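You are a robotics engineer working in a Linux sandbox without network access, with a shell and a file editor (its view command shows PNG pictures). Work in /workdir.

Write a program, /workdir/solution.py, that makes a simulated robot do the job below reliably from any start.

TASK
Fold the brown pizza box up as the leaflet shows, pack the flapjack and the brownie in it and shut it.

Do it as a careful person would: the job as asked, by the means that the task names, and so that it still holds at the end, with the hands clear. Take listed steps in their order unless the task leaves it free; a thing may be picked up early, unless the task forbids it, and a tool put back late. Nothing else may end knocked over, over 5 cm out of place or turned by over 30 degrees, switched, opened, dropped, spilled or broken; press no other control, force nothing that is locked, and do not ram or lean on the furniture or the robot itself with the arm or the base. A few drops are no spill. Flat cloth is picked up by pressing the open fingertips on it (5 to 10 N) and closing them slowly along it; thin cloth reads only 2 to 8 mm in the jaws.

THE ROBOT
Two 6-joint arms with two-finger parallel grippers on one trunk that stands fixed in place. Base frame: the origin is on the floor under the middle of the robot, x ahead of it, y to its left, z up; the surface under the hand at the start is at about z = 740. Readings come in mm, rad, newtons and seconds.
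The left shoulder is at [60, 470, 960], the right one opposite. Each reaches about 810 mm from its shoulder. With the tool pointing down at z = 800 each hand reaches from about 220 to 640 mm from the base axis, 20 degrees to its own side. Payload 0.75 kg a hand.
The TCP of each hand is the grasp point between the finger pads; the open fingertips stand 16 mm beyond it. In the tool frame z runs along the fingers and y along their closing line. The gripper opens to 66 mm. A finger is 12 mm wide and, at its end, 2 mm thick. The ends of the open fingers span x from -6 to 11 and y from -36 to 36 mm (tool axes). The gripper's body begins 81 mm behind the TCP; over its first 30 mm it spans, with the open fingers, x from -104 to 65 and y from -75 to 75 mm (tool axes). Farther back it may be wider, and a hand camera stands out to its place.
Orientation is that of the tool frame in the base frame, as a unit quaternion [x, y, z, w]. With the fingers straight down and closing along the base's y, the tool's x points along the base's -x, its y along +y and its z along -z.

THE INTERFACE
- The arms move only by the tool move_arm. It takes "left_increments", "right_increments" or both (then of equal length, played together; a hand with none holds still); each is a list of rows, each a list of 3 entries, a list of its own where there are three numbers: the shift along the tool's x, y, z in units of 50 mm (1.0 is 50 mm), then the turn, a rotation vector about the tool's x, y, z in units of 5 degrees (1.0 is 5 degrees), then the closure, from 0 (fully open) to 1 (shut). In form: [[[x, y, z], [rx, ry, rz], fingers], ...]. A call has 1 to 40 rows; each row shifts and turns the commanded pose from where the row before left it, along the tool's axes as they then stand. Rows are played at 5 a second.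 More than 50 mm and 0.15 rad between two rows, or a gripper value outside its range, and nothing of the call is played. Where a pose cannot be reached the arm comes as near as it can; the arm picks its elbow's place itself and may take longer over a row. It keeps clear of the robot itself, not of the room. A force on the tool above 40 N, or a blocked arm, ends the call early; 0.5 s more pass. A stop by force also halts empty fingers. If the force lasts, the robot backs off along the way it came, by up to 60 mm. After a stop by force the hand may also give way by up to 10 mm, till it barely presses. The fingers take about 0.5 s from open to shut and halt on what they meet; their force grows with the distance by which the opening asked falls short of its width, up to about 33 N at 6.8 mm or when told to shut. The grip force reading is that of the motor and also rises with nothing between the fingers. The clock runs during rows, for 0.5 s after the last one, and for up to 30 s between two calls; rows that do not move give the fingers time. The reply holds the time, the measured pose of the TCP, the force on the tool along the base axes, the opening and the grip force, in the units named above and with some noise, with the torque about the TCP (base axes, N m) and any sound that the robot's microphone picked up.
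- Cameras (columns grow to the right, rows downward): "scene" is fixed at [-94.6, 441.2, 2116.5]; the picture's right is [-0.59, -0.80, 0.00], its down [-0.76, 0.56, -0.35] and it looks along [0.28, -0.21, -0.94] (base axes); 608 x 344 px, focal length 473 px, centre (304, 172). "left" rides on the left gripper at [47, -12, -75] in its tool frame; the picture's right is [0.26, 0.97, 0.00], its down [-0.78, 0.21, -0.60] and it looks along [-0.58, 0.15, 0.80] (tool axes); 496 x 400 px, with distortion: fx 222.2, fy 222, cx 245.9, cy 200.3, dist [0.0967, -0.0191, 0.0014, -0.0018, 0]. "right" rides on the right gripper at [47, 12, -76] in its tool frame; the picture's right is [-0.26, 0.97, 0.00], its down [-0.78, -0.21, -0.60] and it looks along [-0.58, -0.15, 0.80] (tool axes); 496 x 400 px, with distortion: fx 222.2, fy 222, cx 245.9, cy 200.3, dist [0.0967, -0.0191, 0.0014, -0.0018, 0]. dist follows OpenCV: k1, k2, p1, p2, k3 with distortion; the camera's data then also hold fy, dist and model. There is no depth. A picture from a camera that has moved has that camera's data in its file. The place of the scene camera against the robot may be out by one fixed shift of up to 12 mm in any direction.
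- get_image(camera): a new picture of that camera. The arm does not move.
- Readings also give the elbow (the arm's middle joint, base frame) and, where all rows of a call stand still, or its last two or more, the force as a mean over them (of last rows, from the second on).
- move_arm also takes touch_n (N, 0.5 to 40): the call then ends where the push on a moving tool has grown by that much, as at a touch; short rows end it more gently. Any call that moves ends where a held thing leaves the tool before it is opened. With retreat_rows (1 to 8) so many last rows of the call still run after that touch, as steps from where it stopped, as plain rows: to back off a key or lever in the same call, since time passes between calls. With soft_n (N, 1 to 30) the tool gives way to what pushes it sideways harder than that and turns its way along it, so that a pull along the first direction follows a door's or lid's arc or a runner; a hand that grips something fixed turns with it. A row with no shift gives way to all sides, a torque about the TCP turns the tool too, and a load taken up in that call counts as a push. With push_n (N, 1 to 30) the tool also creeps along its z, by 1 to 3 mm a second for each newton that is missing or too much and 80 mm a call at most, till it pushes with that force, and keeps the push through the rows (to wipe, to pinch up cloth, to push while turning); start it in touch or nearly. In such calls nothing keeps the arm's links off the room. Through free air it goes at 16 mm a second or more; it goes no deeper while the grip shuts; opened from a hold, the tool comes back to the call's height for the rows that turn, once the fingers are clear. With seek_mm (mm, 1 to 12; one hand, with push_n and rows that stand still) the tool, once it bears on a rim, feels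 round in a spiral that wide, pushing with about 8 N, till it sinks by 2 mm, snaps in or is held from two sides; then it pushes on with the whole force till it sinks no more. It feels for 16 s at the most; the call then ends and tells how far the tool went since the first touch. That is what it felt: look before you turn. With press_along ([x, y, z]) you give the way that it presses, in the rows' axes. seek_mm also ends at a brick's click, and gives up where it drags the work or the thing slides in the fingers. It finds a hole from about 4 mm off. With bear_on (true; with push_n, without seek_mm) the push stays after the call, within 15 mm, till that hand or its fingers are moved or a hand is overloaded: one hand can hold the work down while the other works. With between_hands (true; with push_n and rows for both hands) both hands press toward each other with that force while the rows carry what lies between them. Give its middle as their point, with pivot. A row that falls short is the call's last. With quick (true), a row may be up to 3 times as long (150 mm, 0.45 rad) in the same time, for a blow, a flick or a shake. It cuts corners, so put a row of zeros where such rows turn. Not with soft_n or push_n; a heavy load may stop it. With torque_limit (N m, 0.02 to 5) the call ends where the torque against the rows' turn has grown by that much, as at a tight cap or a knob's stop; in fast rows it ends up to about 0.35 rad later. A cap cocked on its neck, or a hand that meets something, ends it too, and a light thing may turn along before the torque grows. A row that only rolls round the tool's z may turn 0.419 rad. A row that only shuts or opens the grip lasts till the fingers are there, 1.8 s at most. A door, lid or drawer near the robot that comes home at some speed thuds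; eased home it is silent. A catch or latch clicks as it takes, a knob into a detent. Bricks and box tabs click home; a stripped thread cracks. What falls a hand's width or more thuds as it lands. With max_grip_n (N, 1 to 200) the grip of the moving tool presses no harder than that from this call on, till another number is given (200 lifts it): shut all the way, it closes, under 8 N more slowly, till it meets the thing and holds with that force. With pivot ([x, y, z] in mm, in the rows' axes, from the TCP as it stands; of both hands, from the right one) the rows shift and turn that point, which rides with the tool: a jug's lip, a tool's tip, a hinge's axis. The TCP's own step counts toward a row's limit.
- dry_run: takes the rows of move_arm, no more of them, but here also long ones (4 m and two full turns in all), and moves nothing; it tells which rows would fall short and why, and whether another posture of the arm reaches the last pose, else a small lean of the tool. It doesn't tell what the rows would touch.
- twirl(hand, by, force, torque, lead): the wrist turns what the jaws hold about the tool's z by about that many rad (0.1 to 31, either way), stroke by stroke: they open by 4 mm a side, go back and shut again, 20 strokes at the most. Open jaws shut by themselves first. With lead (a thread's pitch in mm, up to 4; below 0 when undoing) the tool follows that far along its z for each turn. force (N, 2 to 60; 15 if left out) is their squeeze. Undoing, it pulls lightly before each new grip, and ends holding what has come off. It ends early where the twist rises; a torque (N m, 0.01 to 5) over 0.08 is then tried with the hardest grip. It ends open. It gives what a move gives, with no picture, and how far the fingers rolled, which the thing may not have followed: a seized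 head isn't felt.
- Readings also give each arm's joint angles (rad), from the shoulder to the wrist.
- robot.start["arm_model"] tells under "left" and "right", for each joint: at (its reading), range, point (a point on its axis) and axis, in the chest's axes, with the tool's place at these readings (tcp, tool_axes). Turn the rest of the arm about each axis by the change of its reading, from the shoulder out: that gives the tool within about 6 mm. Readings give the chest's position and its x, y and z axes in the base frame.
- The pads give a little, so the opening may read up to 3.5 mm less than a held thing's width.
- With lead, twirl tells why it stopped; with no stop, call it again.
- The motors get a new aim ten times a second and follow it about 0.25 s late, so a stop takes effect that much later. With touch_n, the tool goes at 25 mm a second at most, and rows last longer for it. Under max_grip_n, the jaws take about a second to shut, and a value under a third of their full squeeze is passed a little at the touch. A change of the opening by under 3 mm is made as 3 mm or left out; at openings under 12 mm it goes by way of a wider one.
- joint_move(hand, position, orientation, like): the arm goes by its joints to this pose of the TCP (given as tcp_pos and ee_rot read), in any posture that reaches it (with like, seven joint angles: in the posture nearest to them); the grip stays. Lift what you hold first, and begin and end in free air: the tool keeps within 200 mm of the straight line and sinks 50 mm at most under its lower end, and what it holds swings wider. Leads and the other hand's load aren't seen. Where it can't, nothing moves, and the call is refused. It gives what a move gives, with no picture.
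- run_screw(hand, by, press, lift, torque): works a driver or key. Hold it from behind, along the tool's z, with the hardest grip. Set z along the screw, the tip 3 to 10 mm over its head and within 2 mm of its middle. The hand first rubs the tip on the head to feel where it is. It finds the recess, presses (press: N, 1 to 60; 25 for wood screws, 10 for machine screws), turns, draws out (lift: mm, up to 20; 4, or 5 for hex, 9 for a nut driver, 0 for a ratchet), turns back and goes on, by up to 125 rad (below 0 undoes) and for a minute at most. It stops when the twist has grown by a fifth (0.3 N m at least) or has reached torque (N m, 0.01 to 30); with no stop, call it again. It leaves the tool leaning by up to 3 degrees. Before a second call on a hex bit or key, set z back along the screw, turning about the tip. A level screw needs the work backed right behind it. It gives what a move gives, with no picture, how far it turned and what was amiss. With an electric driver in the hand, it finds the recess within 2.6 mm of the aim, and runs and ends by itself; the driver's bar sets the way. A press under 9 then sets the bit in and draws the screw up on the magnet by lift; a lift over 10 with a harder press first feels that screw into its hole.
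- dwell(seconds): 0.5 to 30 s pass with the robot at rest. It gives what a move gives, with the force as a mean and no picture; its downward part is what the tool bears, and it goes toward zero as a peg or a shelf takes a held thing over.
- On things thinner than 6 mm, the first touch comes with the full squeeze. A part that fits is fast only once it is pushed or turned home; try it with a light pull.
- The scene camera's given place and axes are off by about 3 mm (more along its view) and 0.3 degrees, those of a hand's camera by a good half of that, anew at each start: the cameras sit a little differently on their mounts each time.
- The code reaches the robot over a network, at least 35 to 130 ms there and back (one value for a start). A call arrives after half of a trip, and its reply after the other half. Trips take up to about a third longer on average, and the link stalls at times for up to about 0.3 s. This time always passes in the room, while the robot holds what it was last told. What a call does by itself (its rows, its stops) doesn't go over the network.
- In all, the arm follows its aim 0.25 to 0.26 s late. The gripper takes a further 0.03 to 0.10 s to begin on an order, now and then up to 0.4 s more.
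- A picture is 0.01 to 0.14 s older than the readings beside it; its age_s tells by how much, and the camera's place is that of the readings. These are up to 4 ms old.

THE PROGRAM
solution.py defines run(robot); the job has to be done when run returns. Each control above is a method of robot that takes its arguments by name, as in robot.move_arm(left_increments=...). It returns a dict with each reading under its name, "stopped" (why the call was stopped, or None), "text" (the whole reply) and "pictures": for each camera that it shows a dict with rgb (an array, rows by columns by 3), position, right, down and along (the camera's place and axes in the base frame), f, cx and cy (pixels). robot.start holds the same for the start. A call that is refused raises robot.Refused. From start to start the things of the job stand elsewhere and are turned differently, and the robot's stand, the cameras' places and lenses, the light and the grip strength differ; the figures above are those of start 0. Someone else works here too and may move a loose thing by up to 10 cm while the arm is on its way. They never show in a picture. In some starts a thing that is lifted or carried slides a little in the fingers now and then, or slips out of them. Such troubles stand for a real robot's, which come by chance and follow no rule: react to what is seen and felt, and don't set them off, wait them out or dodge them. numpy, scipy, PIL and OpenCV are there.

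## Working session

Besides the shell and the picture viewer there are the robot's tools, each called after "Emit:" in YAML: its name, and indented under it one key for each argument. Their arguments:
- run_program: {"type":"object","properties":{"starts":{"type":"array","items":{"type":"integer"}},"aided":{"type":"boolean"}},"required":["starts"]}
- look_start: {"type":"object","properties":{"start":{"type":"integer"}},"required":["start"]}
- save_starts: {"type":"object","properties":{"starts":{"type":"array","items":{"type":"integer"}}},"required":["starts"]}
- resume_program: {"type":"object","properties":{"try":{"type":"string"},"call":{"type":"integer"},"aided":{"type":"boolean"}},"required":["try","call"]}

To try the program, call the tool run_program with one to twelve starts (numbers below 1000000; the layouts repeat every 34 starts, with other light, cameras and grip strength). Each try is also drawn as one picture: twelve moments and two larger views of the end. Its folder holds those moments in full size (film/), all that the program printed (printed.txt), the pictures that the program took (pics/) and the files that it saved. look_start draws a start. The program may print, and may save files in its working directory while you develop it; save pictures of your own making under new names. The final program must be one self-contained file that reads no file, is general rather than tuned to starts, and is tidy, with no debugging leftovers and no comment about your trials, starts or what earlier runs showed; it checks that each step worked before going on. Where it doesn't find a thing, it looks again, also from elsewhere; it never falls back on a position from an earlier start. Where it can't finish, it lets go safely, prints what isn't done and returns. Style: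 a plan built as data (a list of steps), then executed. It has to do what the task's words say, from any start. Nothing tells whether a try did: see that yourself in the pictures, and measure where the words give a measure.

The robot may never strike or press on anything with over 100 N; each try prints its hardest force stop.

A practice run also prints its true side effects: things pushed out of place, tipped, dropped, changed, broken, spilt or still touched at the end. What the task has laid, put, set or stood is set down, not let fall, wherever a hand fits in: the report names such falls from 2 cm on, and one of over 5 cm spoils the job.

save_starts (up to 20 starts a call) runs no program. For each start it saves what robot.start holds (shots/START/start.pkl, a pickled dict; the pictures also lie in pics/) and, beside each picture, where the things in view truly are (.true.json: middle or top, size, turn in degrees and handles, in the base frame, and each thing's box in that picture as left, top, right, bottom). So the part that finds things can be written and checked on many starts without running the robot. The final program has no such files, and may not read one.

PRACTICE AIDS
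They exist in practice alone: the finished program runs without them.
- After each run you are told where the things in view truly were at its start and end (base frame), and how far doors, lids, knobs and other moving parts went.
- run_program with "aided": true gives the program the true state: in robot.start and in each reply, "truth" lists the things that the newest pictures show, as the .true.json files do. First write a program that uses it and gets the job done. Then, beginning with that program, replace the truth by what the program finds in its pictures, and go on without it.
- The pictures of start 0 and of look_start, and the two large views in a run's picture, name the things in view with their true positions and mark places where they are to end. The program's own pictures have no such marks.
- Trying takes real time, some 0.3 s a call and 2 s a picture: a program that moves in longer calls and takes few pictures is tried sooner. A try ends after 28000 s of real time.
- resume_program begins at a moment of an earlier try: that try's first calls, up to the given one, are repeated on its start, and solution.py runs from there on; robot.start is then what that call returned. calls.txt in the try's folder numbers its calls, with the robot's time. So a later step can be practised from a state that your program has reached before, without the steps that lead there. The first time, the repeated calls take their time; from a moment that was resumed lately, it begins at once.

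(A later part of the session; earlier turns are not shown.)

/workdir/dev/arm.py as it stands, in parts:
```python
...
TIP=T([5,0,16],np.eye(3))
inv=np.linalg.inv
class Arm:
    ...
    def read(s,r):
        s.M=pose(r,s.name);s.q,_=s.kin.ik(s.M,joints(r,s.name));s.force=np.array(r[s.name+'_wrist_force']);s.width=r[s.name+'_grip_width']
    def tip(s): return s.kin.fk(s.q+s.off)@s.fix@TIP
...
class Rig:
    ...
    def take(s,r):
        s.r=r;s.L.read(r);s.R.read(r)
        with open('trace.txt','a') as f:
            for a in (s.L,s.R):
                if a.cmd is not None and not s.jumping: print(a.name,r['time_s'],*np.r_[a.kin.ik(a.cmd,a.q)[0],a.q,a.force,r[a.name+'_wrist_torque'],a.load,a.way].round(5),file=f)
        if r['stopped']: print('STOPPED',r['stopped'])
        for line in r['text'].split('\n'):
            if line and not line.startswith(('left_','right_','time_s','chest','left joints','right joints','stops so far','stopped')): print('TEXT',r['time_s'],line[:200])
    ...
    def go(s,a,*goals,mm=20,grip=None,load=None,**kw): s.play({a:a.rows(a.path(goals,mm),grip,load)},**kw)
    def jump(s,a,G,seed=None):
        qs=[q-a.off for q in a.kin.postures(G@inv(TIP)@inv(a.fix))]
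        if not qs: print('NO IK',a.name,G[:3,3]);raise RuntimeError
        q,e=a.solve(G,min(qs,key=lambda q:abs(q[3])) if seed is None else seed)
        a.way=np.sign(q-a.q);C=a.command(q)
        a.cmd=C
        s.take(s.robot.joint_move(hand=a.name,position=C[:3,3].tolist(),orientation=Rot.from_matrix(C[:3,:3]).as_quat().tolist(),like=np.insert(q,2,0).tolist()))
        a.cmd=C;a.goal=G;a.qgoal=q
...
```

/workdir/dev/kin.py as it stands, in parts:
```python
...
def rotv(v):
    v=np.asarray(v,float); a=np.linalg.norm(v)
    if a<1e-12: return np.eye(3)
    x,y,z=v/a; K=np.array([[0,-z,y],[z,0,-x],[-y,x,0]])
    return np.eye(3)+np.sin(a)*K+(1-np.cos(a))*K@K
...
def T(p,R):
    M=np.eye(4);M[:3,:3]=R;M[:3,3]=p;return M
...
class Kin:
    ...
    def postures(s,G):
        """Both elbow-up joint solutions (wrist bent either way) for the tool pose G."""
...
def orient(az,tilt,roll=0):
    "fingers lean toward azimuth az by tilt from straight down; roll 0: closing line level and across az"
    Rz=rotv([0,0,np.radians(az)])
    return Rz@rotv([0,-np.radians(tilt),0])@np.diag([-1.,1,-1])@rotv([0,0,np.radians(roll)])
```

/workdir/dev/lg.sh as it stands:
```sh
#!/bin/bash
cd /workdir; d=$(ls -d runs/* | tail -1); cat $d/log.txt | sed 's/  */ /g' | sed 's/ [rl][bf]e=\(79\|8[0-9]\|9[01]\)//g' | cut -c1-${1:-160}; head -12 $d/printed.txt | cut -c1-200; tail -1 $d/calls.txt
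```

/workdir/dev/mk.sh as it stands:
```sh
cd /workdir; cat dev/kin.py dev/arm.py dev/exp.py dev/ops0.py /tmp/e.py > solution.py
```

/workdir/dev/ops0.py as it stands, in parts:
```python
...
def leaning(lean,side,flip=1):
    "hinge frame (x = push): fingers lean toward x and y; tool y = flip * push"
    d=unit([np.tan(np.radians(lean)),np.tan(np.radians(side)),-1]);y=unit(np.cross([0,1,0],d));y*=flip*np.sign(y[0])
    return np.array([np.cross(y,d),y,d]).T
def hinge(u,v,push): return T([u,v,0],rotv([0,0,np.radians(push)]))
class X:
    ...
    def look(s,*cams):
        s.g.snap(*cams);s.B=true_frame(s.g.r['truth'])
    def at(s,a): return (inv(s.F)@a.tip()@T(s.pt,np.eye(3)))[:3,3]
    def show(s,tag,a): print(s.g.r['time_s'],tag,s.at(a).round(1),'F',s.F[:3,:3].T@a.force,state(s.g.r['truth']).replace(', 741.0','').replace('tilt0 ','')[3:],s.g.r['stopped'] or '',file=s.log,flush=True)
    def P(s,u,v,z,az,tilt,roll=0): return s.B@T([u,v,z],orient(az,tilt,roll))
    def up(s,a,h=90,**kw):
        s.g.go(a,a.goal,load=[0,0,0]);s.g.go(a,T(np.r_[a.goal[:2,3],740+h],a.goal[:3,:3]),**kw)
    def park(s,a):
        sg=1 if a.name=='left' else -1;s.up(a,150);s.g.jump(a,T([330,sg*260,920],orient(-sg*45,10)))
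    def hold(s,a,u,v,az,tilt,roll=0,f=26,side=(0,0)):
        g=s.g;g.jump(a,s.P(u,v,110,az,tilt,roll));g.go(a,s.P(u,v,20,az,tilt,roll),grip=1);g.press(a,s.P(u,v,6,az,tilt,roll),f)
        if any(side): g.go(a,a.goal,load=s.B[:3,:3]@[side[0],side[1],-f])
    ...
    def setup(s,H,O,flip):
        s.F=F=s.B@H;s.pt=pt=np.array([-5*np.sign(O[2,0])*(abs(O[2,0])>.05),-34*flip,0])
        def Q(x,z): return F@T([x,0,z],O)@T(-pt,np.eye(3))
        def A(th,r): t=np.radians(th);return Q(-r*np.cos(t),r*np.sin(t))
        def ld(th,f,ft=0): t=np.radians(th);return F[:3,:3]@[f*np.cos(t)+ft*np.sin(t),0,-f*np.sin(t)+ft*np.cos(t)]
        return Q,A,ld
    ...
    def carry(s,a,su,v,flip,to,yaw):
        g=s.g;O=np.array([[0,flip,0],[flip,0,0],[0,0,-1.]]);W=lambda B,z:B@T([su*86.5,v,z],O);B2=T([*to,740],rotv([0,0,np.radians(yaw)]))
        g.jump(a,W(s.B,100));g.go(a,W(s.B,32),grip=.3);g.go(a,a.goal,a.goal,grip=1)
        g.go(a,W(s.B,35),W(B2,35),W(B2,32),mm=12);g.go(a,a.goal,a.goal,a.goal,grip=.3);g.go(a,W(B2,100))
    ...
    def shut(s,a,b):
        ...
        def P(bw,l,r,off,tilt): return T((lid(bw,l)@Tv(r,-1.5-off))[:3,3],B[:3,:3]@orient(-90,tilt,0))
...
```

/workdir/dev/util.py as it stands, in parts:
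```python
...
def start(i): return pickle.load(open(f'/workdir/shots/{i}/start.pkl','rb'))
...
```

```bash
cd /workdir; cat dev/base.py dev/util.py; cat > /tmp/chk.py <<'E'
import pickle
exec(open('dev/kin.py').read());exec(open('dev/arm.py').read());exec(open('dev/exp.py').read());exec(open('dev/ops0.py').read())
class Rb: start=pickle.load(open('shots/12/start.pkl','rb'))
x=X(Rb);g=x.g;L,R=g.L,g.R
def q(a,G): return [np.degrees(q).round() for q in a.kin.postures(G@inv(TIP))]
x.B=T([391,-105,740],rotv([0,0,np.radians(-3)]))
print(q(R,x.P(20,165,0,90,35)),q(R,x.P(20,165,0,110,35)))
for side in (-15,-5,5):
  for flip in(1,-1):
    Q,A,ld=x.setup(hinge(-82,270,0),leaning(8,side,flip),flip)
    print(side,flip,q(L,A(45,45)),q(L,A(140,38)))
x.B=T([390,30,740],np.eye(3))
E
python3 /tmp/chk.py
```

```text
import numpy as np, pickle, cv2, time
from scipy.spatial.transform import Rotation as Rot
np.set_printoptions(precision=2,suppress=True,linewidth=200)
def rows_between(P0,P1,n,g):
    p,R=P0; rv=Rot.from_matrix(R.T@P1[1]).as_rotvec()/n; dp=(P1[0]-p)/n; out=[]
    for i in range(n):
        out.append([(R.T@dp/50).tolist(),(np.degrees(rv)/5).tolist(),g]); R=R@Rot.from_rotvec(rv).as_matrix()
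    return out
def pose(r,h): return np.array(r[h+'_tcp_pos']),Rot.from_quat(r[h+'_ee_rot']).as_matrix()
import json,glob,pickle,numpy as np,cv2
def truth(i):
    T={}
    for f in glob.glob(f'/workdir/shots/{i}/pics/*.true.json'):
        for t in json.load(open(f))['things']: T[t['name']]=t
    return T
def start(i): return pickle.load(open(f'/workdir/shots/{i}/start.pkl','rb'))
def loadpic(f):
    p=json.load(open(f[:-4]+'.json')); p={k:(np.array(v) if isinstance(v,list) else v) for k,v in p.items()}
    p['rgb']=cv2.imread(f)[:,:,::-1].copy(); return p
def proj(p,X):
    d=np.asarray(X,float)-p['position']
    x=d@p['right'];y=d@p['down'];z=d@p['along']
    x=x/z;y=y/z
    if 'dist' in p:
        k1,k2,p1,p2,k3=p['dist'];r2=x*x+y*y;q=1+k1*r2+k2*r2*r2
        x,y=x*q+2*p1*x*y+p2*(r2+2*x*x),y*q+p1*(r2+2*y*y)+2*p2*x*y
    return np.stack([x*p['f']+p['cx'],y*p.get('fy',p['f'])+p['cy']],-1)
def boxpose(i):
    T=truth(i);b=T['brown pizza box'];return np.array(b['centre'][:2]),np.radians(b['yaw'])
[array([ 49.,  57.,  64.,  37.,  36., -64.]), array([  49.,   57.,   64., -143.,  -36.,  116.])] [array([ 46.,  64.,  49.,  38.,  55., -80.]), array([  46.,   64.,   49., -142.,  -55.,  100.])]
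-15 1 [array([ 47.,  21., 121.,  13.,  23., -59.]), array([  47.,   21.,  121., -167.,  -23.,  121.])] [array([ 41.,  27., 110.,  15.,  28., -66.]), array([  41.,   27.,  110., -165.,  -28.,  114.])]
-15 -1 [array([ 46.,  20., 122.,  15.,  22., 118.]), array([  46.,   20.,  122., -165.,  -22.,  -62.])] [array([ 40.,  27., 111.,  16.,  27., 112.]), array([  40.,   27.,  111., -164.,  -27.,  -68.])]
-5 1 [array([ 51.,  23., 115.,  -5.,  33., -39.])] [array([ 45.,  30., 104.,  -3.,  37., -47.])]
-5 -1 [array([ 50.,  22., 116.,  -4.,  32., 140.])] [array([ 44.,  29., 106.,  -2.,  36., 132.])]
5 1 [array([ 54.,  26., 110., -14.,  44., -29.]), array([ 54.,  26., 110., 166., -44., 151.])] [array([ 47.,  33.,  99., -13.,  47., -37.]), array([ 47.,  33.,  99., 167., -47., 143.])]
5 -1 [array([ 53.,  25., 111., -14.,  43., 150.]), array([ 53.,  25., 111., 166., -43., -30.])] [array([ 47.,  31., 101., -13.,  46., 142.]), array([ 47.,  31., 101., 167., -46., -38.])]
```

```bash
cd /workdir; cat >> dev/ops0.py <<'E'
    def over2(s,a,H,O,flip,top,rr=38,wait=7):
        g=s.g;Q,A,ld=s.setup(H,O,flip)
        g.jump(a,Q(-60,100));a.grip=0;g.go(a,Q(-60,15),A(25,rr+3))
        g.go(a,*[A(t,rr) for t in np.arange(35,top,8)],A(top,rr),mm=10,load=ld(top,0,5));s.show('over',a)
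        g.take(s.robot.dwell(seconds=wait));s.show('held',a)
        g.go(a,*[A(t,rr) for t in np.arange(top,top*.58-15,-10)],load=[0,0,0])
        g.go(a,Q(s.at(a)[0]-8,90));s.show('free',a)
E
cat > /tmp/e.py <<'E'
def run(robot):
    x=X(robot);g=x.g;L,R=g.L,g.R;x.look('scene','left','right')
    x.park(L);x.up(R,120);x.look('scene','right')
    x.hold(R,20,170,90,35,side=(-3,0),f=20);x.look('scene','right')
    x.over2(L,hinge(-82,275,0),leaning(8,-5,-1),-1,135);x.park(L);x.look('scene','right')
    x.up(R);x.carry(R,-1,-20,1,(390,30),0);x.park(R);x.look('scene','right','left')
    x.shut(L,R)
E
dev/mk.sh
```

```text
(no output)
```

Emit:
resume_program:
  try: "035"
  call: 434
  aided: true

```text
refused: try: one of 024_start12, 025_start12, 026_start12, 027_start12, 028_start12, 029_start12, 030_start12, 031_start12, 032_start12, 033_start12, 034_start12, 035_start12
```

Emit:
resume_program:
  try: "035_start12"
  call: 434
  aided: true

```text
start 12: the program ran to its end; ended at 741 s after 88 calls; force stops 1, the hardest at 42 N; side effects: none; picture: runs/036_start12/film.png
truly, at the start (base frame, mm): brown pizza box middle [330.0, 9.0, 741.0], turned 0.0 degrees; flapjack middle [257.0, -355.0, 748.0], turned -143.0 degrees; brown pizza box inside top [330.0, 11.0, 743.0], turned 0.0 degrees; brownie middle [443.0, -264.0, 748.0], turned -76.0 degrees; brown pizza box back wall middle [329.0, 129.0, 741.0], turned to -0.0 degrees (shut 90.0, open 0.0); brown pizza box right side middle [445.0, 10.0, 741.0], turned to -0.0 degrees (shut 90.0, open 0.0); brown pizza box right back ear middle [444.0, 127.0, 741.0], turned to 0.0 degrees (shut 90.0, open 0.0); brown pizza box left side middle [214.0, 9.0, 741.0], turned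 to 0.0 degrees (shut 90.0, open 0.0); brown pizza box left back ear middle [214.0, 126.0, 741.0], turned to 0.0 degrees (shut 90.0, open 0.0); brown pizza box front wall middle [330.0, -111.0, 741.0], turned to -0.0 degrees (shut 90.0, open 0.0); brown pizza box lid middle [329.0, 244.0, 741.0], turned to 0.0 degrees (shut 90.0, open 0.0); brown pizza box right front ear middle [445.0, -108.0, 741.0], turned to -0.0 degrees (shut 90.0, open 0.0); brown pizza box wall top middle [330.0, -143.0, 741.0], turned to -0.0 degrees (shut 90.0, open 0.0); brown pizza box right lid wing middle [433.0, 248.0, 741.0], turned to 0.0 degrees (shut 90.0, open 0.0); brown pizza box left front ear middle [215.0, -109.0, 741.0], turned to -0.0 degrees (shut 90.0, open 0.0); brown pizza box left lid wing middle [224.0, 248.0, 741.0], turned to 0.0 degrees (shut 90.0, open 0.0)
truly, at the end (base frame, mm): brown pizza box middle [392.0, 29.0, 741.0], turned -1.0 degrees; flapjack middle [257.0, -355.0, 748.0], turned -143.0 degrees; brown pizza box inside top [392.0, 31.0, 743.0], turned -1.0 degrees; brownie middle [443.0, -264.0, 748.0], turned -76.0 degrees; brown pizza box left lid wing middle [311.0, 261.0, 794.0], turned to 85.2 degrees (shut 90.0, open 0.0); brown pizza box lid flap middle [395.0, 335.0, 812.0], turned to 102.8 degrees (shut 90.0, open 0.0); brown pizza box lid middle [394.0, 261.0, 772.0], turned to 1.3 degrees (shut 90.0, open 0.0); brown pizza box right lid wing middle [477.0, 259.0, 794.0], turned to 89.8 degrees (shut 90.0, open 0.0); brown pizza box left back ear middle [335.0, 122.0, 770.0], turned to 81.5 degrees (shut 90.0, open 0.0); brown pizza box back wall middle [393.0, 149.0, 747.0], turned to 11.3 degrees (shut 90.0, open 0.0); brown pizza box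 right back ear middle [451.0, 121.0, 771.0], turned to 80.8 degrees (shut 90.0, open 0.0); brown pizza box wall top middle [391.0, -59.0, 799.0], turned to 80.5 degrees (shut 90.0, open 0.0); brown pizza box left front ear middle [333.0, -59.0, 770.0], turned to 89.6 degrees (shut 90.0, open 0.0); brown pizza box front wall middle [391.0, -63.0, 770.0], turned to 89.6 degrees (shut 90.0, open 0.0); brown pizza box inner wall middle [391.0, -56.0, 771.0], turned to 98.7 degrees (shut 90.0, open 0.0); brown pizza box left side middle [305.0, 30.0, 770.0], turned to 89.2 degrees (shut 90.0, open 0.0)
truly, parts that move: brown pizza box back wall turns from 90 (shut) to 0 (open) degrees: -0 at the start, -0.1 to 49.5 on the way, 11.3 at the end; brown pizza box right side turns from 90 (shut) to 0 (open) degrees: -0 at the start, -0 to 89.9 on the way, 88.7 at the end; brown pizza box right back ear turns from 90 (shut) to 0 (open) degrees: 0 at the start, 0 to 86 on the way, 80.8 at the end; brown pizza box left side turns from 90 (shut) to 0 (open) degrees: 0 at the start, 0 to 89.9 on the way, 89.2 at the end; brown pizza box left back ear turns from 90 (shut) to 0 (open) degrees: 0 at the start, 0 to 86.1 on the way, 81.5 at the end; brown pizza box front wall turns from 90 (shut) to 0 (open) degrees: -0 at the start, -0 to 89.6 on the way, 89.6 at the end; brown pizza box lid turns from 90 (shut) to 0 (open) degrees: 0 at the start, 0 to 15 on the way, 1.3 at the end; brown pizza box right front ear turns from 90 (shut) to 0 (open) degrees: -0 at the start, -0 to -0 on the way, -0 at the end
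```

```bash
cd /workdir; dev/lg.sh
```

```text
630.8 over [22.4 0.3 24.8] F [-5.59 2.07 2.3 ] [391.0, -104.0, 742.0] yaw-3.0 RS=90 LS=90 FW=90 WT=80 FL=103 rw=90 lw=143 
638.4 held [24.5 0.2 25.1] F [-5.18 1.78 2.1 ] [391.0, -104.0, 742.0] yaw-3.0 RS=90 LS=90 FW=90 WT=80 FL=103 rw=90 lw=145 
641.7 free [-22.8 -0.8 89.7] F [-0.01 0.2 -1.3 ] [391.0, -104.0, 742.0] yaw-3.0 RS=90 LS=90 FW=90 WT=80 FL=103 rw=90 lw=85 
671.1 pinch [-86.3 -48.7 31.2] F [-0.28 -2.9 6.9 ] [389.0, 31.0, 742.0] yaw0.0 RS=90 LS=90 FW=90 IW=99 WT=80 FL=103 rw=90 lw=85 
680.7 raised [-81.5 165.5 174.7] F [-1.94 4.78 -0.1 ] [391.0, 31.0, 742.0] yaw-1.0 tilt1 RS=89 LS=89 BW=48 FW=90 IW=99 WT=80 LID=15 FL=91 rw=90 lw=91 
689.8 free [-83.2 207.8 174.6] F [-0.21 0.6 -2.1 ] [391.0, 31.0] yaw-1.0 RS=89 LS=89 BW=15 FW=90 WT=80 LID=3 FL=91 rw=90 lw=85 
696.1 under [ -0.3 286.6 72.3] F [0.59 0.91 0.7 ] [391.0, 30.0] yaw-1.0 RS=89 LS=89 BW=10 FW=90 WT=80 LID=2 FL=139 rw=90 lw=85 
698.1 push 40 5 [ -0.8 242.5 143.1] F [ 1.79 0.82 -1.7 ] [391.0, 30.0] yaw-1.0 RS=89 LS=89 BW=11 FW=90 WT=80 LID=1 FL=103 rw=90 lw=85 
700.0 push 60 8 [ -0.4 174.9 179.6] F [-0.11 0.8 -1.9 ] [391.0, 30.0] yaw-1.0 RS=89 LS=89 BW=11 FW=90 WT=80 LID=1 FL=103 rw=90 lw=85 
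701.8 push 80 8 [ 2.1 108.8 188.3] F [-1. -0.41 -0.8 ] [391.0, 30.0] yaw-1.0 RS=89 LS=89 BW=11 FW=90 WT=80 LID=1 FL=103 rw=90 lw=85 
703.2 push 90 15 [ 1.9 60.7 180.2] F [-3.01 1.57 -0.1 ] [391.0, 30.0] yaw-1.0 RS=89 LS=89 BW=11 FW=90 WT=80 LID=1 FL=103 rw=90 lw=85 
704.4 push 90 30 [ 1.8 30.3 166.9] F [-1.32 1.99 0.2 ] [391.0, 30.0] yaw-1.0 RS=89 LS=89 BW=11 FW=90 WT=80 LID=1 FL=103 rw=90 lw=85 
705.5 push 90 45 [ 0.1 4. 148.7] F [-1.42 2.19 -0.2 ] [391.0, 30.0] yaw-1.0 RS=89 LS=89 BW=11 FW=90 WT=80 LID=1 FL=103 rw=90 lw=85 
714.3 push 60 [ 0.9 -20. 125.7] F [-1.93 3.18 0.3 ] [392.0, 29.0] yaw-1.0 RS=89 LS=89 BW=11 FW=90 WT=80 LID=1 FL=103 rw=90 lw=85 
715.7 push 70 [ 0.3 -33.4 106.1] F [-3.02 2.27 -0.1 ] [392.0, 29.0] yaw-1.0 RS=89 LS=89 BW=11 FW=90 WT=80 LID=1 FL=103 rw=90 lw=85 
716.8 push 76 [ 1.5 -44.2 94.2] F [-1.62 1.99 0.6 ] [392.0, 29.0] yaw-1.0 RS=89 LS=89 BW=11 FW=90 WT=80 LID=1 FL=103 rw=90 lw=85 
718.0 push 82 [ 1. -47.3 80.6] F [-1.42 1.79 -0.1 ] [392.0, 29.0] yaw-1.0 RS=89 LS=89 BW=11 FW=90 WT=80 LID=1 FL=103 rw=90 lw=85 
719.4 push 90 [ 1.3 -47.9 59.5] F [ 0.1 0.5 -0.2] [392.0, 29.0] yaw-1.0 RS=89 LS=89 BW=11 FW=90 WT=80 LID=1 FL=103 rw=90 lw=85 
720.3 press 5 [ -2.6 -44.9 49.1] F [-0.1 0.3 1.4] [392.0, 29.0] yaw-1.0 RS=89 LS=89 BW=11 FW=90 WT=80 LID=1 FL=103 rw=90 lw=85 
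721.4 press 12 [ -5.6 -39.9 36.6] F [ 0.41 -1.7 0.7 ] [392.0, 29.0] yaw-1.0 RS=89 LS=89 BW=11 FW=90 WT=80 LID=1 FL=103 rw=90 lw=85 
741.2 shut [-62.1 229.7 179. ] F [ 0.61 -0.69 0.2 ] [392.0, 29.0] yaw-1.0 LS=89 BW=11 FW=90 IW=99 WT=80 LID=1 FL=103 rw=90 lw=85 
522 741.4 s get_image
```

```bash
cd /workdir; grep -n " 689\.\| 690\.\| 688\." runs/036*/calls.txt; cat >> dev/ops0.py <<'E'
    def shut2(s,a,b):
        g=s.g;s.F=s.B;s.pt=np.zeros(3);B=s.B
        Rx=lambda d:T([0,0,0],rotv([np.radians(d),0,0]));Tv=lambda v,z=0,u=0:T([u,v,z],np.eye(3))
        def lid(bw,l): return B@Tv(91.5,1.5)@Rx(bw)@Tv(57.1)@Rx(l)
        def P(bw,l,r,off,tilt): return T((lid(bw,l)@Tv(r,-1.5-off))[:3,3],B[:3,:3]@orient(-90,tilt,0))
        g.jump(a,s.P(0,375,70,-90,55));g.go(a,s.P(0,365,15,-90,55),s.P(0,295,17,-90,55),grip=1,mm=10);s.show('under',a)
        for bw,l,r,tilt in((20,3,145,58),(40,8,145,60),(60,12,140,60),(80,14,135,55),(90,20,130,50),(90,32,130,45),(90,45,130,35)):
            g.go(a,P(bw,l,r,0,tilt),mm=12);s.show(f'push {bw} {l}',a)
        g.take(s.robot.dwell(seconds=5))
        g.go(b,b.goal,b.goal,grip=.3,load=[0,0,0]);g.go(b,b.goal@T([0,0,-80],np.eye(3)));s.park(b);s.look('scene','right');s.show('alone',a)
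        for l,r,tilt in((60,130,30),(70,130,25),(76,130,25),(82,130,25),(86,130,25),(90,130,25)):
            g.go(a,P(90,l,r,0,tilt),mm=6);s.show(f'push {l}',a)
        for f in (5,12): g.go(a,a.goal,a.goal,load=[0,0,-f]);s.show(f'press {f}',a)
        g.take(s.robot.dwell(seconds=8));s.look('scene','right');s.up(a,160);s.show('up',a);s.park(a);g.take(s.robot.dwell(seconds=5));s.look('scene','left','right');s.show('shut',a)
E
cat > /tmp/e.py <<'E'
def run(robot):
    x=X(robot);g=x.g;L,R=g.L,g.R;x.look('scene','left','right')
    g.take(robot.joint_move(hand='right',position=g.r['right_tcp_pos'],orientation=g.r['right_ee_rot']))
    R.cmd=R.M;R.goal=R.tip();R.qgoal=R.q;g.go(R,R.goal,load=[0,0,-5])
    x.shut2(L,R)
E
dev/mk.sh
```

```text
487:487 688.4 s move_arm
488:488 689.8 s move_arm
489:489 689.8 s get_image
490:490 689.9 s get_image
```

```bash
cd /workdir; cat > /tmp/e.py <<'E'
def run(robot):
    x=X(robot);g=x.g;L,R=g.L,g.R;x.look('scene','left','right')
    x.shut2(L,R)
E
dev/mk.sh
```

```text
(no output)
```

Emit:
resume_program:
  try: "036_start12"
  call: 488
  aided: true

```text
start 12: the program ran to its end; ended at 751 s after 40 calls; force stops 0; side effects: none; picture: runs/037_start12/film.png
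truly, at the start (base frame, mm): brown pizza box middle [330.0, 9.0, 741.0], turned 0.0 degrees; flapjack middle [257.0, -355.0, 748.0], turned -143.0 degrees; brown pizza box inside top [330.0, 11.0, 743.0], turned 0.0 degrees; brownie middle [443.0, -264.0, 748.0], turned -76.0 degrees; brown pizza box back wall middle [329.0, 129.0, 741.0], turned to -0.0 degrees (shut 90.0, open 0.0); brown pizza box right side middle [445.0, 10.0, 741.0], turned to -0.0 degrees (shut 90.0, open 0.0); brown pizza box right back ear middle [444.0, 127.0, 741.0], turned to 0.0 degrees (shut 90.0, open 0.0); brown pizza box left side middle [214.0, 9.0, 741.0], turned to 0.0 degrees (shut 90.0, open 0.0); brown pizza box left back ear middle [214.0, 126.0, 741.0], turned to 0.0 degrees (shut 90.0, open 0.0); brown pizza box front wall middle [330.0, -111.0, 741.0], turned to -0.0 degrees (shut 90.0, open 0.0); brown pizza box lid middle [329.0, 244.0, 741.0], turned to 0.0 degrees (shut 90.0, open 0.0); brown pizza box right front ear middle [445.0, -108.0, 741.0], turned to -0.0 degrees (shut 90.0, open 0.0); brown pizza box wall top middle [330.0, -143.0, 741.0], turned to -0.0 degrees (shut 90.0, open 0.0); brown pizza box right lid wing middle [433.0, 248.0, 741.0], turned to 0.0 degrees (shut 90.0, open 0.0); brown pizza box left front ear middle [215.0, -109.0, 741.0], turned to -0.0 degrees (shut 90.0, open 0.0); brown pizza box left lid wing middle [224.0, 248.0, 741.0], turned to 0.0 degrees (shut 90.0, open 0.0)
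truly, at the end (base frame, mm): brown pizza box middle [394.0, 3.0, 742.0], turned 2.0 degrees; flapjack middle [257.0, -355.0, 748.0], turned -143.0 degrees; brown pizza box inside top [394.0, 5.0, 743.0], turned 2.0 degrees; brownie middle [443.0, -264.0, 748.0], turned -76.0 degrees; brown pizza box lid flap middle [396.0, -62.0, 903.0], turned to 27.0 degrees (shut 90.0, open 0.0); brown pizza box left back ear middle [334.0, 90.0, 770.0], turned to 89.1 degrees (shut 90.0, open 0.0); brown pizza box back wall middle [391.0, 98.0, 770.0], turned to 83.3 degrees (shut 90.0, open 0.0); brown pizza box wall top middle [396.0, -85.0, 799.0], turned to 80.5 degrees (shut 90.0, open 0.0); brown pizza box left front ear middle [339.0, -87.0, 770.0], turned to 89.6 degrees (shut 90.0, open 0.0); brown pizza box lid middle [393.0, 31.0, 849.0], turned to 60.8 degrees (shut 90.0, open 0.0); brown pizza box front wall middle [397.0, -88.0, 770.0], turned to 89.6 degrees (shut 90.0, open 0.0); brown pizza box inner wall middle [396.0, -81.0, 771.0], turned to 98.7 degrees (shut 90.0, open 0.0); brown pizza box left lid wing middle [310.0, 13.0, 833.0], turned to 87.3 degrees (shut 90.0, open 0.0); brown pizza box right lid wing middle [476.0, 18.0, 833.0], turned to 89.8 degrees (shut 90.0, open 0.0); brown pizza box left side middle [307.0, 1.0, 770.0], turned to 89.2 degrees (shut 90.0, open 0.0); brown pizza box right side middle [481.0, 6.0, 770.0], turned to 89.2 degrees (shut 90.0, open 0.0)
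truly, parts that move: brown pizza box back wall turns from 90 (shut) to 0 (open) degrees: -0 at the start, -0.1 to 90.4 on the way, 83.3 at the end; brown pizza box right side turns from 90 (shut) to 0 (open) degrees: -0 at the start, -0 to 89.9 on the way, 89.2 at the end; brown pizza box right back ear turns from 90 (shut) to 0 (open) degrees: 0 at the start, 0 to 90 on the way, 89.7 at the end; brown pizza box left side turns from 90 (shut) to 0 (open) degrees: 0 at the start, 0 to 89.9 on the way, 89.2 at the end; brown pizza box left back ear turns from 90 (shut) to 0 (open) degrees: 0 at the start, 0 to 90 on the way, 89.1 at the end; brown pizza box front wall turns from 90 (shut) to 0 (open) degrees: -0 at the start, -0 to 89.6 on the way, 89.6 at the end; brown pizza box lid turns from 90 (shut) to 0 (open) degrees: 0 at the start, 0 to 88.6 on the way, 60.8 at the end; brown pizza box right front ear turns from 90 (shut) to 0 (open) degrees: -0 at the start, -0 to -0 on the way, -0 at the end
```

```bash
cd /workdir; dev/lg.sh
```

```text
697.8 under [ 0.6 296.2 17. ] F [ 1.29 0.82 -2. ] [392.0, 30.0] yaw-1.0 RS=89 LS=89 BW=15 FW=90 IW=99 WT=80 LID=3 FL=90 rw=90 lw=85 
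699.6 push 20 3 [ -1.2 280.3 76.5] F [ 1.9 0.33 -1.9 ] [392.0, 30.0] yaw-1.0 RS=89 LS=89 BW=23 FW=90 IW=99 WT=80 LID=9 FL=90 rw=90 lw=85 
701.5 push 40 8 [ 0. 235.5 143.5] F [-0.71 0.59 -1.9 ] [392.0, 30.0] yaw-1.0 RS=88 LS=89 BW=39 FW=90 IW=99 WT=80 LID=13 FL=90 rw=90 lw=85 
703.5 push 60 12 [ 2.1 168.4 184. ] F [ 0.07 1.9 -2. ] [392.0, 30.0] yaw-1.0 RS=89 LS=89 BW=60 FW=90 IW=99 WT=80 LID=15 FL=90 rw=90 lw=85 
705.3 push 80 14 [ 3.3 93.4 192.4] F [-2.53 1.86 0.1 ] [392.0, 30.0] yaw-1.0 RS=89 LS=89 BW=82 FW=90 IW=99 WT=80 LID=15 FL=90 rw=90 lw=85 
706.7 push 90 20 [ 2.4 49.6 180.6] F [-1.84 3.17 0.1 ] [392.0, 30.0] yaw-1.0 RS=89 LS=89 BW=90 FW=90 IW=99 WT=80 LID=23 FL=90 rw=90 lw=85 
707.9 push 90 32 [ 4. 25.6 169.4] F [-1.44 2.88 0.3 ] [392.0, 30.0] yaw-1.0 RS=89 LS=89 BW=90 FW=90 IW=99 WT=80 LID=34 FL=90 rw=90 lw=85 
709.0 push 90 45 [ 2.3 2.6 152.6] F [-1.84 2.57 0.5 ] [392.0, 30.0] yaw-1.0 RS=89 LS=89 BW=90 FW=90 IW=99 WT=80 LID=46 FL=90 rw=90 lw=86 
721.6 alone [ 3.3 0.7 153.7] F [-1.53 2.48 0.1 ] [394.0, 7.0, 742.0] yaw2.0 RS=89 LS=89 FW=90 WT=80 LID=40 FL=65 rw=90 lw=85 
723.5 push 60 [ 2.3 -19.5 125.5] F [-1.84 2.97 0.6 ] [394.0, 6.0] yaw2.0 RS=89 LS=89 FW=90 WT=80 LID=55 FL=65 rw=90 lw=87 
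724.9 push 70 [ 2.9 -30. 106.7] F [-0.52 1.69 1.3 ] [394.0, 6.0] yaw2.0 RS=89 LS=89 FW=90 WT=80 LID=66 FL=65 rw=90 lw=87 
726.0 push 76 [ 2.9 -34.7 93.7] F [-2.23 2.07 1.5 ] [394.0, 6.0] yaw2.0 RS=89 LS=89 FW=90 WT=80 LID=74 FL=65 rw=90 lw=88 
727.2 push 82 [ 3.3 -37.9 79.8] F [-1.93 2.47 1.9 ] [394.0, 6.0] yaw2.0 RS=89 LS=89 FW=90 WT=80 LID=81 FL=65 rw=90 lw=88 
728.3 push 86 [ 4. -39.6 72.8] F [-2.56 3.96 3.9 ] [395.0, 5.0] yaw2.0 RS=89 LS=89 FW=90 WT=80 LID=84 FL=52 rw=90 lw=88 
729.3 push 90 [ 4.9 -41.2 69. ] F [-1.43 2.38 7.5 ] [395.0, 4.0] yaw2.0 RS=89 LS=89 FW=90 WT=80 LID=86 FL=36 rw=90 lw=88 
730.2 press 5 [ 5. -41.7 66.5] F [ 0.5 -0.09 11.1 ] [395.0, 4.0] yaw2.0 RS=89 LS=89 FW=90 WT=80 LID=88 FL=18 rw=90 lw=88 
731.2 press 12 [ 5. -41.5 65.4] F [ 0.7 -0.19 18. ] [395.0, 4.0] yaw2.0 RS=89 LS=89 FW=90 WT=80 LID=88 FL=10 rw=90 lw=88 
742.5 up [ 0.5 -37.4 161.4] F [-0.01 0.5 -1.8 ] 89 LS=89 FW=90 LID=60 FL=27 rw=90 lw=87 
751.3 shut [-64.4 229.3 179. ] F [ 1.71 -0.88 -0.3 ] [394.0, 3.0, 742.0] yaw2.0 RS=89 LS=89 BW=83 FW=90 IW=99 WT=80 LID=61 FL=27 rw=90 lw=87 
528 751.4 s get_image
```

```bash
cd /workdir; cat >> dev/ops0.py <<'E'
    def shut2(s,a,b):
        g=s.g;s.F=s.B;s.pt=np.zeros(3);B=s.B
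        Rx=lambda d:T([0,0,0],rotv([np.radians(d),0,0]));Tv=lambda v,z=0,u=0:T([u,v,z],np.eye(3))
        def lid(bw,l): return B@Tv(91.5,1.5)@Rx(bw)@Tv(57.1)@Rx(l)
        def P(bw,l,r,off,tilt): return T((lid(bw,l)@Tv(r,-1.5-off))[:3,3],B[:3,:3]@orient(-90,tilt,0))
        W=lambda z:s.P(-86.5,-40,40,90,45,180)@T([0,0,-z],np.eye(3))
        g.jump(b,W(70));g.go(b,W(0),grip=.3);g.go(b,b.goal,b.goal,grip=1,load=[0,0,-4]);s.show('pinch',b)
        g.jump(a,s.P(0,385,70,-90,55));g.go(a,s.P(0,375,15,-90,55),s.P(0,295,17,-90,55),grip=1,mm=10);s.show('under',a)
        for bw,l,r,tilt in((40,8,145,60),(80,14,135,55),(90,20,130,50),(90,32,130,45),(90,50,130,35)):
            g.go(a,P(bw,l,r,0,tilt),mm=12);s.show(f'push {bw} {l}',a)
        g.take(s.robot.dwell(seconds=5))
        g.go(b,b.goal,b.goal,grip=.6,load=[0,0,0]);g.go(b,W(100));s.look('scene','right');s.show('alone',a)
        for l,r,tilt in((60,130,30),(70,130,25),(76,130,25),(82,130,25),(86,130,25),(90,130,25)):
            g.go(a,P(90,l,r,0,tilt),mm=6);s.show(f'push {l}',a)
        for f in (5,12): g.go(a,a.goal,a.goal,load=[0,0,-f]);s.show(f'press {f}',a)
        g.take(s.robot.dwell(seconds=8));s.look('scene','right');s.up(a,160);s.show('up',a);s.park(a);g.take(s.robot.dwell(seconds=5));s.look('scene','left','right');s.show('shut',a)
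E
dev/mk.sh
```

```text
(no output)
```

Emit:
resume_program:
  try: "036_start12"
  call: 522
  aided: true

```text
start 12: the program ran to its end; ended at 800 s after 38 calls; force stops 0; side effects: none; picture: runs/038_start12/film.png
truly, at the start (base frame, mm): brown pizza box middle [330.0, 9.0, 741.0], turned 0.0 degrees; flapjack middle [257.0, -355.0, 748.0], turned -143.0 degrees; brown pizza box inside top [330.0, 11.0, 743.0], turned 0.0 degrees; brownie middle [443.0, -264.0, 748.0], turned -76.0 degrees; brown pizza box back wall middle [329.0, 129.0, 741.0], turned to -0.0 degrees (shut 90.0, open 0.0); brown pizza box right side middle [445.0, 10.0, 741.0], turned to -0.0 degrees (shut 90.0, open 0.0); brown pizza box right back ear middle [444.0, 127.0, 741.0], turned to 0.0 degrees (shut 90.0, open 0.0); brown pizza box left side middle [214.0, 9.0, 741.0], turned to 0.0 degrees (shut 90.0, open 0.0); brown pizza box left back ear middle [214.0, 126.0, 741.0], turned to 0.0 degrees (shut 90.0, open 0.0); brown pizza box front wall middle [330.0, -111.0, 741.0], turned to -0.0 degrees (shut 90.0, open 0.0); brown pizza box lid middle [329.0, 244.0, 741.0], turned to 0.0 degrees (shut 90.0, open 0.0); brown pizza box right front ear middle [445.0, -108.0, 741.0], turned to -0.0 degrees (shut 90.0, open 0.0); brown pizza box wall top middle [330.0, -143.0, 741.0], turned to -0.0 degrees (shut 90.0, open 0.0); brown pizza box right lid wing middle [433.0, 248.0, 741.0], turned to 0.0 degrees (shut 90.0, open 0.0); brown pizza box left front ear middle [215.0, -109.0, 741.0], turned to -0.0 degrees (shut 90.0, open 0.0); brown pizza box left lid wing middle [224.0, 248.0, 741.0], turned to 0.0 degrees (shut 90.0, open 0.0)
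truly, at the end (base frame, mm): brown pizza box middle [394.0, 16.0, 742.0], turned -5.0 degrees; flapjack middle [257.0, -355.0, 748.0], turned -143.0 degrees; brown pizza box inside top [395.0, 18.0, 743.0], turned -5.0 degrees; brownie middle [443.0, -264.0, 748.0], turned -76.0 degrees; brown pizza box lid flap middle [390.0, -41.0, 867.0], turned to 102.1 degrees (shut 90.0, open 0.0); brown pizza box wall top middle [387.0, -72.0, 799.0], turned to 82.1 degrees (shut 90.0, open 0.0); brown pizza box front wall middle [387.0, -76.0, 770.0], turned to 89.6 degrees (shut 90.0, open 0.0); brown pizza box inner wall middle [387.0, -68.0, 771.0], turned to 97.1 degrees (shut 90.0, open 0.0); brown pizza box left lid wing middle [313.0, 32.0, 827.0], turned to 87.9 degrees (shut 90.0, open 0.0); brown pizza box left side middle [308.0, 23.0, 770.0], turned to 89.6 degrees (shut 90.0, open 0.0); brown pizza box lid middle [396.0, 40.0, 844.0], turned to 64.0 degrees (shut 90.0, open 0.0); brown pizza box left back ear middle [345.0, 109.0, 770.0], turned to 89.2 degrees (shut 90.0, open 0.0); brown pizza box back wall middle [402.0, 110.0, 770.0], turned to 84.1 degrees (shut 90.0, open 0.0); brown pizza box right side middle [481.0, 9.0, 770.0], turned to 89.5 degrees (shut 90.0, open 0.0); leaflet middle [662.0, 91.0, 873.0], turned -91.0 degrees
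truly, parts that move: brown pizza box back wall turns from 90 (shut) to 0 (open) degrees: -0 at the start, -0 to 90.4 on the way, 84.1 at the end; brown pizza box right side turns from 90 (shut) to 0 (open) degrees: -0 at the start, -0 to 89.5 on the way, 89.5 at the end; brown pizza box right back ear turns from 90 (shut) to 0 (open) degrees: 0 at the start, 0 to 90 on the way, 90 at the end; brown pizza box left side turns from 90 (shut) to 0 (open) degrees: 0 at the start, 0 to 90.6 on the way, 89.6 at the end; brown pizza box left back ear turns from 90 (shut) to 0 (open) degrees: 0 at the start, 0 to 90 on the way, 89.2 at the end; brown pizza box front wall turns from 90 (shut) to 0 (open) degrees: -0 at the start, -0 to 89.6 on the way, 89.6 at the end; brown pizza box lid turns from 90 (shut) to 0 (open) degrees: 0 at the start, 0 to 92.3 on the way, 64 at the end; brown pizza box right front ear turns from 90 (shut) to 0 (open) degrees: -0 at the start, -0 to -0 on the way, -0 at the end
```

```bash
cd /workdir; dev/lg.sh
```

```text
746.4 pinch [-84.6 -36.8 44. ] F [-2.56 -3.93 11. ] [396.0, 22.0, 742.0] yaw-6.0 RS=89 LS=91 BW=12 FW=90 IW=98 WT=82 LID=2 FL=103 lw=85 
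752.7 under [ 1.9 296.2 16.7] F [ 1.48 1.72 -1.9 ] [396.0, 22.0] yaw-6.0 RS=89 LS=91 BW=12 FW=90 IW=98 WT=82 LID=5 FL=103 rw=90 lw=85 
755.6 push 40 8 [ -0.3 234.6 144.5] F [-0.72 1.69 -1.8 ] [396.0, 22.0, 742.0] yaw-6.0 RS=89 LS=90 BW=37 FW=90 IW=98 WT=82 LID=16 FL=103 rw=90 lw=85 
758.9 push 80 14 [ 1.5 94.4 192.3] F [-2.02 1.38 -0.5 ] [396.0, 23.0, 742.0] yaw-6.0 RS=89 LS=90 BW=79 FW=90 IW=98 WT=82 LID=18 FL=103 rw=90 lw=85 
760.2 push 90 20 [ 3.5 49.7 182.3] F [-1.42 2.18 1.2 ] [396.0, 23.0, 742.0] yaw-6.0 LS=90 BW=90 FW=90 IW=98 WT=82 LID=20 FL=103 rw=90 lw=85 
761.4 push 90 32 [ 2.8 25.9 169.6] F [-1.44 3.38 0.9 ] [396.0, 23.0, 742.0] yaw-6.0 LS=90 BW=90 FW=90 IW=98 WT=82 LID=32 FL=103 rw=90 lw=85 
762.8 push 90 50 [ 2. -5.6 144.7] F [-2.73 3.07 0.2 ] [396.0, 23.0, 742.0] yaw-6.0 RS=89 LS=90 BW=90 FW=90 IW=98 WT=82 LID=50 FL=103 rw=90 lw=88 
770.9 alone [ 2.2 -7.2 145.3] F [-0.23 2.6 -0.1 ] [396.0, 18.0] yaw-5.0 RS=89 LS=90 BW=90 FW=90 IW=97 WT=82 LID=48 FL=103 rw=90 lw=88 
772.3 push 60 [ 1.5 -21. 126.2] F [-2.43 2.37 0.7 ] [396.0, 17.0] yaw-5.0 RS=89 LS=90 BW=90 FW=90 IW=97 WT=82 LID=58 FL=103 rw=90 lw=88 
773.7 push 70 [ 1.6 -30.4 105.1] F [-2.14 3.68 0.7 ] [396.0, 17.0] yaw-5.0 RS=89 LS=90 BW=90 FW=90 IW=97 WT=82 LID=69 FL=103 rw=90 lw=88 
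774.9 push 76 [ 1.6 -34.9 92.1] F [-1.92 2.08 1.4 ] [396.0, 16.0] yaw-5.0 RS=89 LS=90 BW=90 FW=90 IW=97 WT=82 LID=76 FL=102 rw=90 lw=88 
776.1 push 82 [ 1.5 -37.8 79.9] F [-2.04 3.28 1. ] [396.0, 16.0] yaw-5.0 RS=89 LS=90 BW=90 FW=90 IW=97 WT=82 LID=82 FL=102 rw=90 lw=88 
777.0 push 86 [ 1.6 -39. 71.1] F [-1.24 3.59 0.6 ] [396.0, 16.0] yaw-5.0 RS=89 LS=90 BW=90 FW=90 IW=97 WT=82 LID=86 FL=102 rw=90 lw=88 
778.0 push 90 [ 2. -41.5 63.8] F [ 0.11 -0.5 1.5 ] [396.0, 16.0] yaw-5.0 RS=89 LS=90 BW=90 FW=90 IW=97 WT=82 LID=89 FL=102 rw=90 lw=88 
779.0 press 5 [ 0.1 -39. 57.8] F [1.19 0.71 5.2 ] [395.0, 17.0] yaw-5.0 RS=90 LS=90 BW=90 FW=90 IW=97 WT=82 LID=92 FL=102 rw=90 lw=88 
779.9 press 12 [ -0. -38.9 57.3] F [ 0.21 -0.9 12.3 ] [395.0, 17.0] yaw-5.0 RS=90 LS=90 BW=90 FW=90 IW=97 WT=82 LID=92 FL=102 rw=90 lw=88 
791.0 up [ -1.7 -38.1 161.4] F [ 0.5 0.31 -1.7 ] [394.0, 16.0, 742.0] yaw-5.0 RS=90 LS=90 BW=84 FW=90 IW=97 WT=82 LID=64 FL=102 rw=90 lw=88 
799.9 shut [-64.8 230.7 179.2] F [ 1.72 -1.48 -0.2 ] [394.0, 16.0, 742.0] yaw-5.0 RS=90 LS=90 BW=84 FW=90 IW=97 WT=82 LID=64 FL=102 lw=88 
560 800.0 s get_image
```

```bash
cd /workdir; grep -n " 779\.9\| 78[0-9]\." runs/038*/calls.txt; sed -n 1,25p dev/flatfit.py; ls runs/038*/pics | tail -8; ls runs/038*/film
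```

```text
548:548 779.9 s move_arm
549:549 788.5 s dwell
550:550 788.5 s get_image
551:551 788.6 s get_image
552:552 789.4 s move_arm
from util import *
from kin import *
from scipy.ndimage import map_coordinates as mc
half=[(0,-211.5),(34,-211.5),(35,-214.5),(63,-214.5),(64,-211.5),(83,-211.5),(83,-148.5),(88,-148.5),(88,-147.5),(134,-147.5),(142.5,-130),(142.5,-88.5),(144,-88.5),(144,88.5),(142.5,88.5),(142.5,130),(134,147.5),(88,147.5),(82,149),(82,155),(92,157),(104,164),(116,178),(125,192),(132,208),(132,298),(82,316),(82,322),(77,322),(67,372),(0,372)]
outline=np.array(half+[(-x,y) for x,y in half[-2:0:-1]])
def samples(poly,step=5):
    P=[];N=[]
    for a,b in zip(poly,np.roll(poly,-1,0)):
        L=np.linalg.norm(b-a)
        if L<9: continue
        t=(b-a)/L
        for s in np.linspace(3,L-3,max(2,int(L/step))): P.append(a+t*s);N.append([t[1],-t[0]])
    return np.array(P),np.array(N)
def camT(p): return T(p['position'],Rot.from_matrix(np.array([p['right'],p['down'],p['along']]).T).as_matrix())
def pr(p,C,X):
    d=(X-C[:3,3])@C[:3,:3]; z=np.maximum(d[...,2],1);x=d[...,0]/z;y=d[...,1]/z
    if 'dist' in p:
        k1,k2,p1,p2,k3=p['dist'];r2=np.minimum(x*x+y*y,3);q=1+k1*r2+k2*r2*r2
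        x,y=x*q+2*p1*x*y+p2*(r2+2*x*x),y*q+p1*(r2+2*y*y)+2*p2*x*y
    return np.stack([x*p['f']+p['cx'],y*p.get('fy',p['f'])+p['cy']],-1)
def chroma(p):
    im=p['rgb'].astype(np.float32); s=im.sum(2)
    return cv2.GaussianBlur((im[...,0]-im[...,2])/(s+30),(0,0),0.8),cv2.GaussianBlur(s/3,(0,0),0.8)
def fit(p,C,outline=outline,ranges=(30,30,20,12,8,5,3,3,3)):
    ch,br=chroma(p);H,W=ch.shape
616_right.json
616_right.png
623_scene.json
623_scene.png
624_left.json
624_left.png
625_right.json
625_right.png
00_688s.png
01_730s.png
02_730s.png
03_741s.png
04_741s.png
05_771s.png
06_771s.png
07_789s.png
08_789s.png
09_800s.png
10_800s.png
11_800s.png
```

View /workdir/runs/038_start12/film.png

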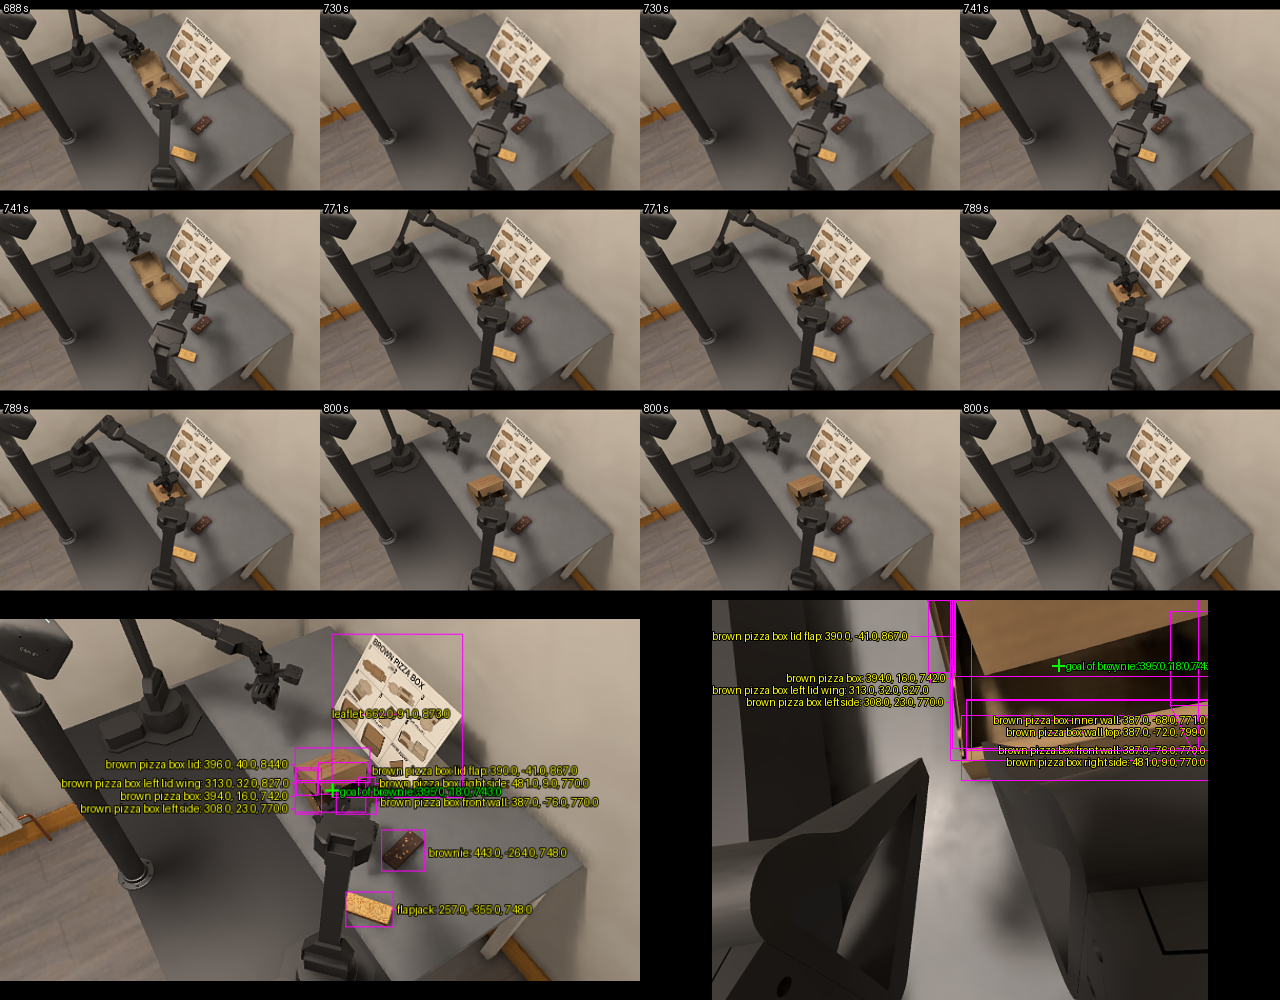

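```bash
cd /workdir; cat > /tmp/e.py <<'E'
def run(robot):
    x=X(robot);g=x.g;L,R=g.L,g.R;x.look('scene','left','right');x.F=x.B;s=x;a=L
    G=a.goal
    for k in range(3): g.take(robot.dwell(seconds=30))
    s.show('held',a)
    for z in (12,20,35,60,100): g.go(a,T(G[:3,3]+[0,0,z],G[:3,:3]));s.show('up',a)
    g.take(robot.dwell(seconds=20));s.look('scene','left','right');s.show('free',a)
E
dev/mk.sh
```

```text
(no output)
```

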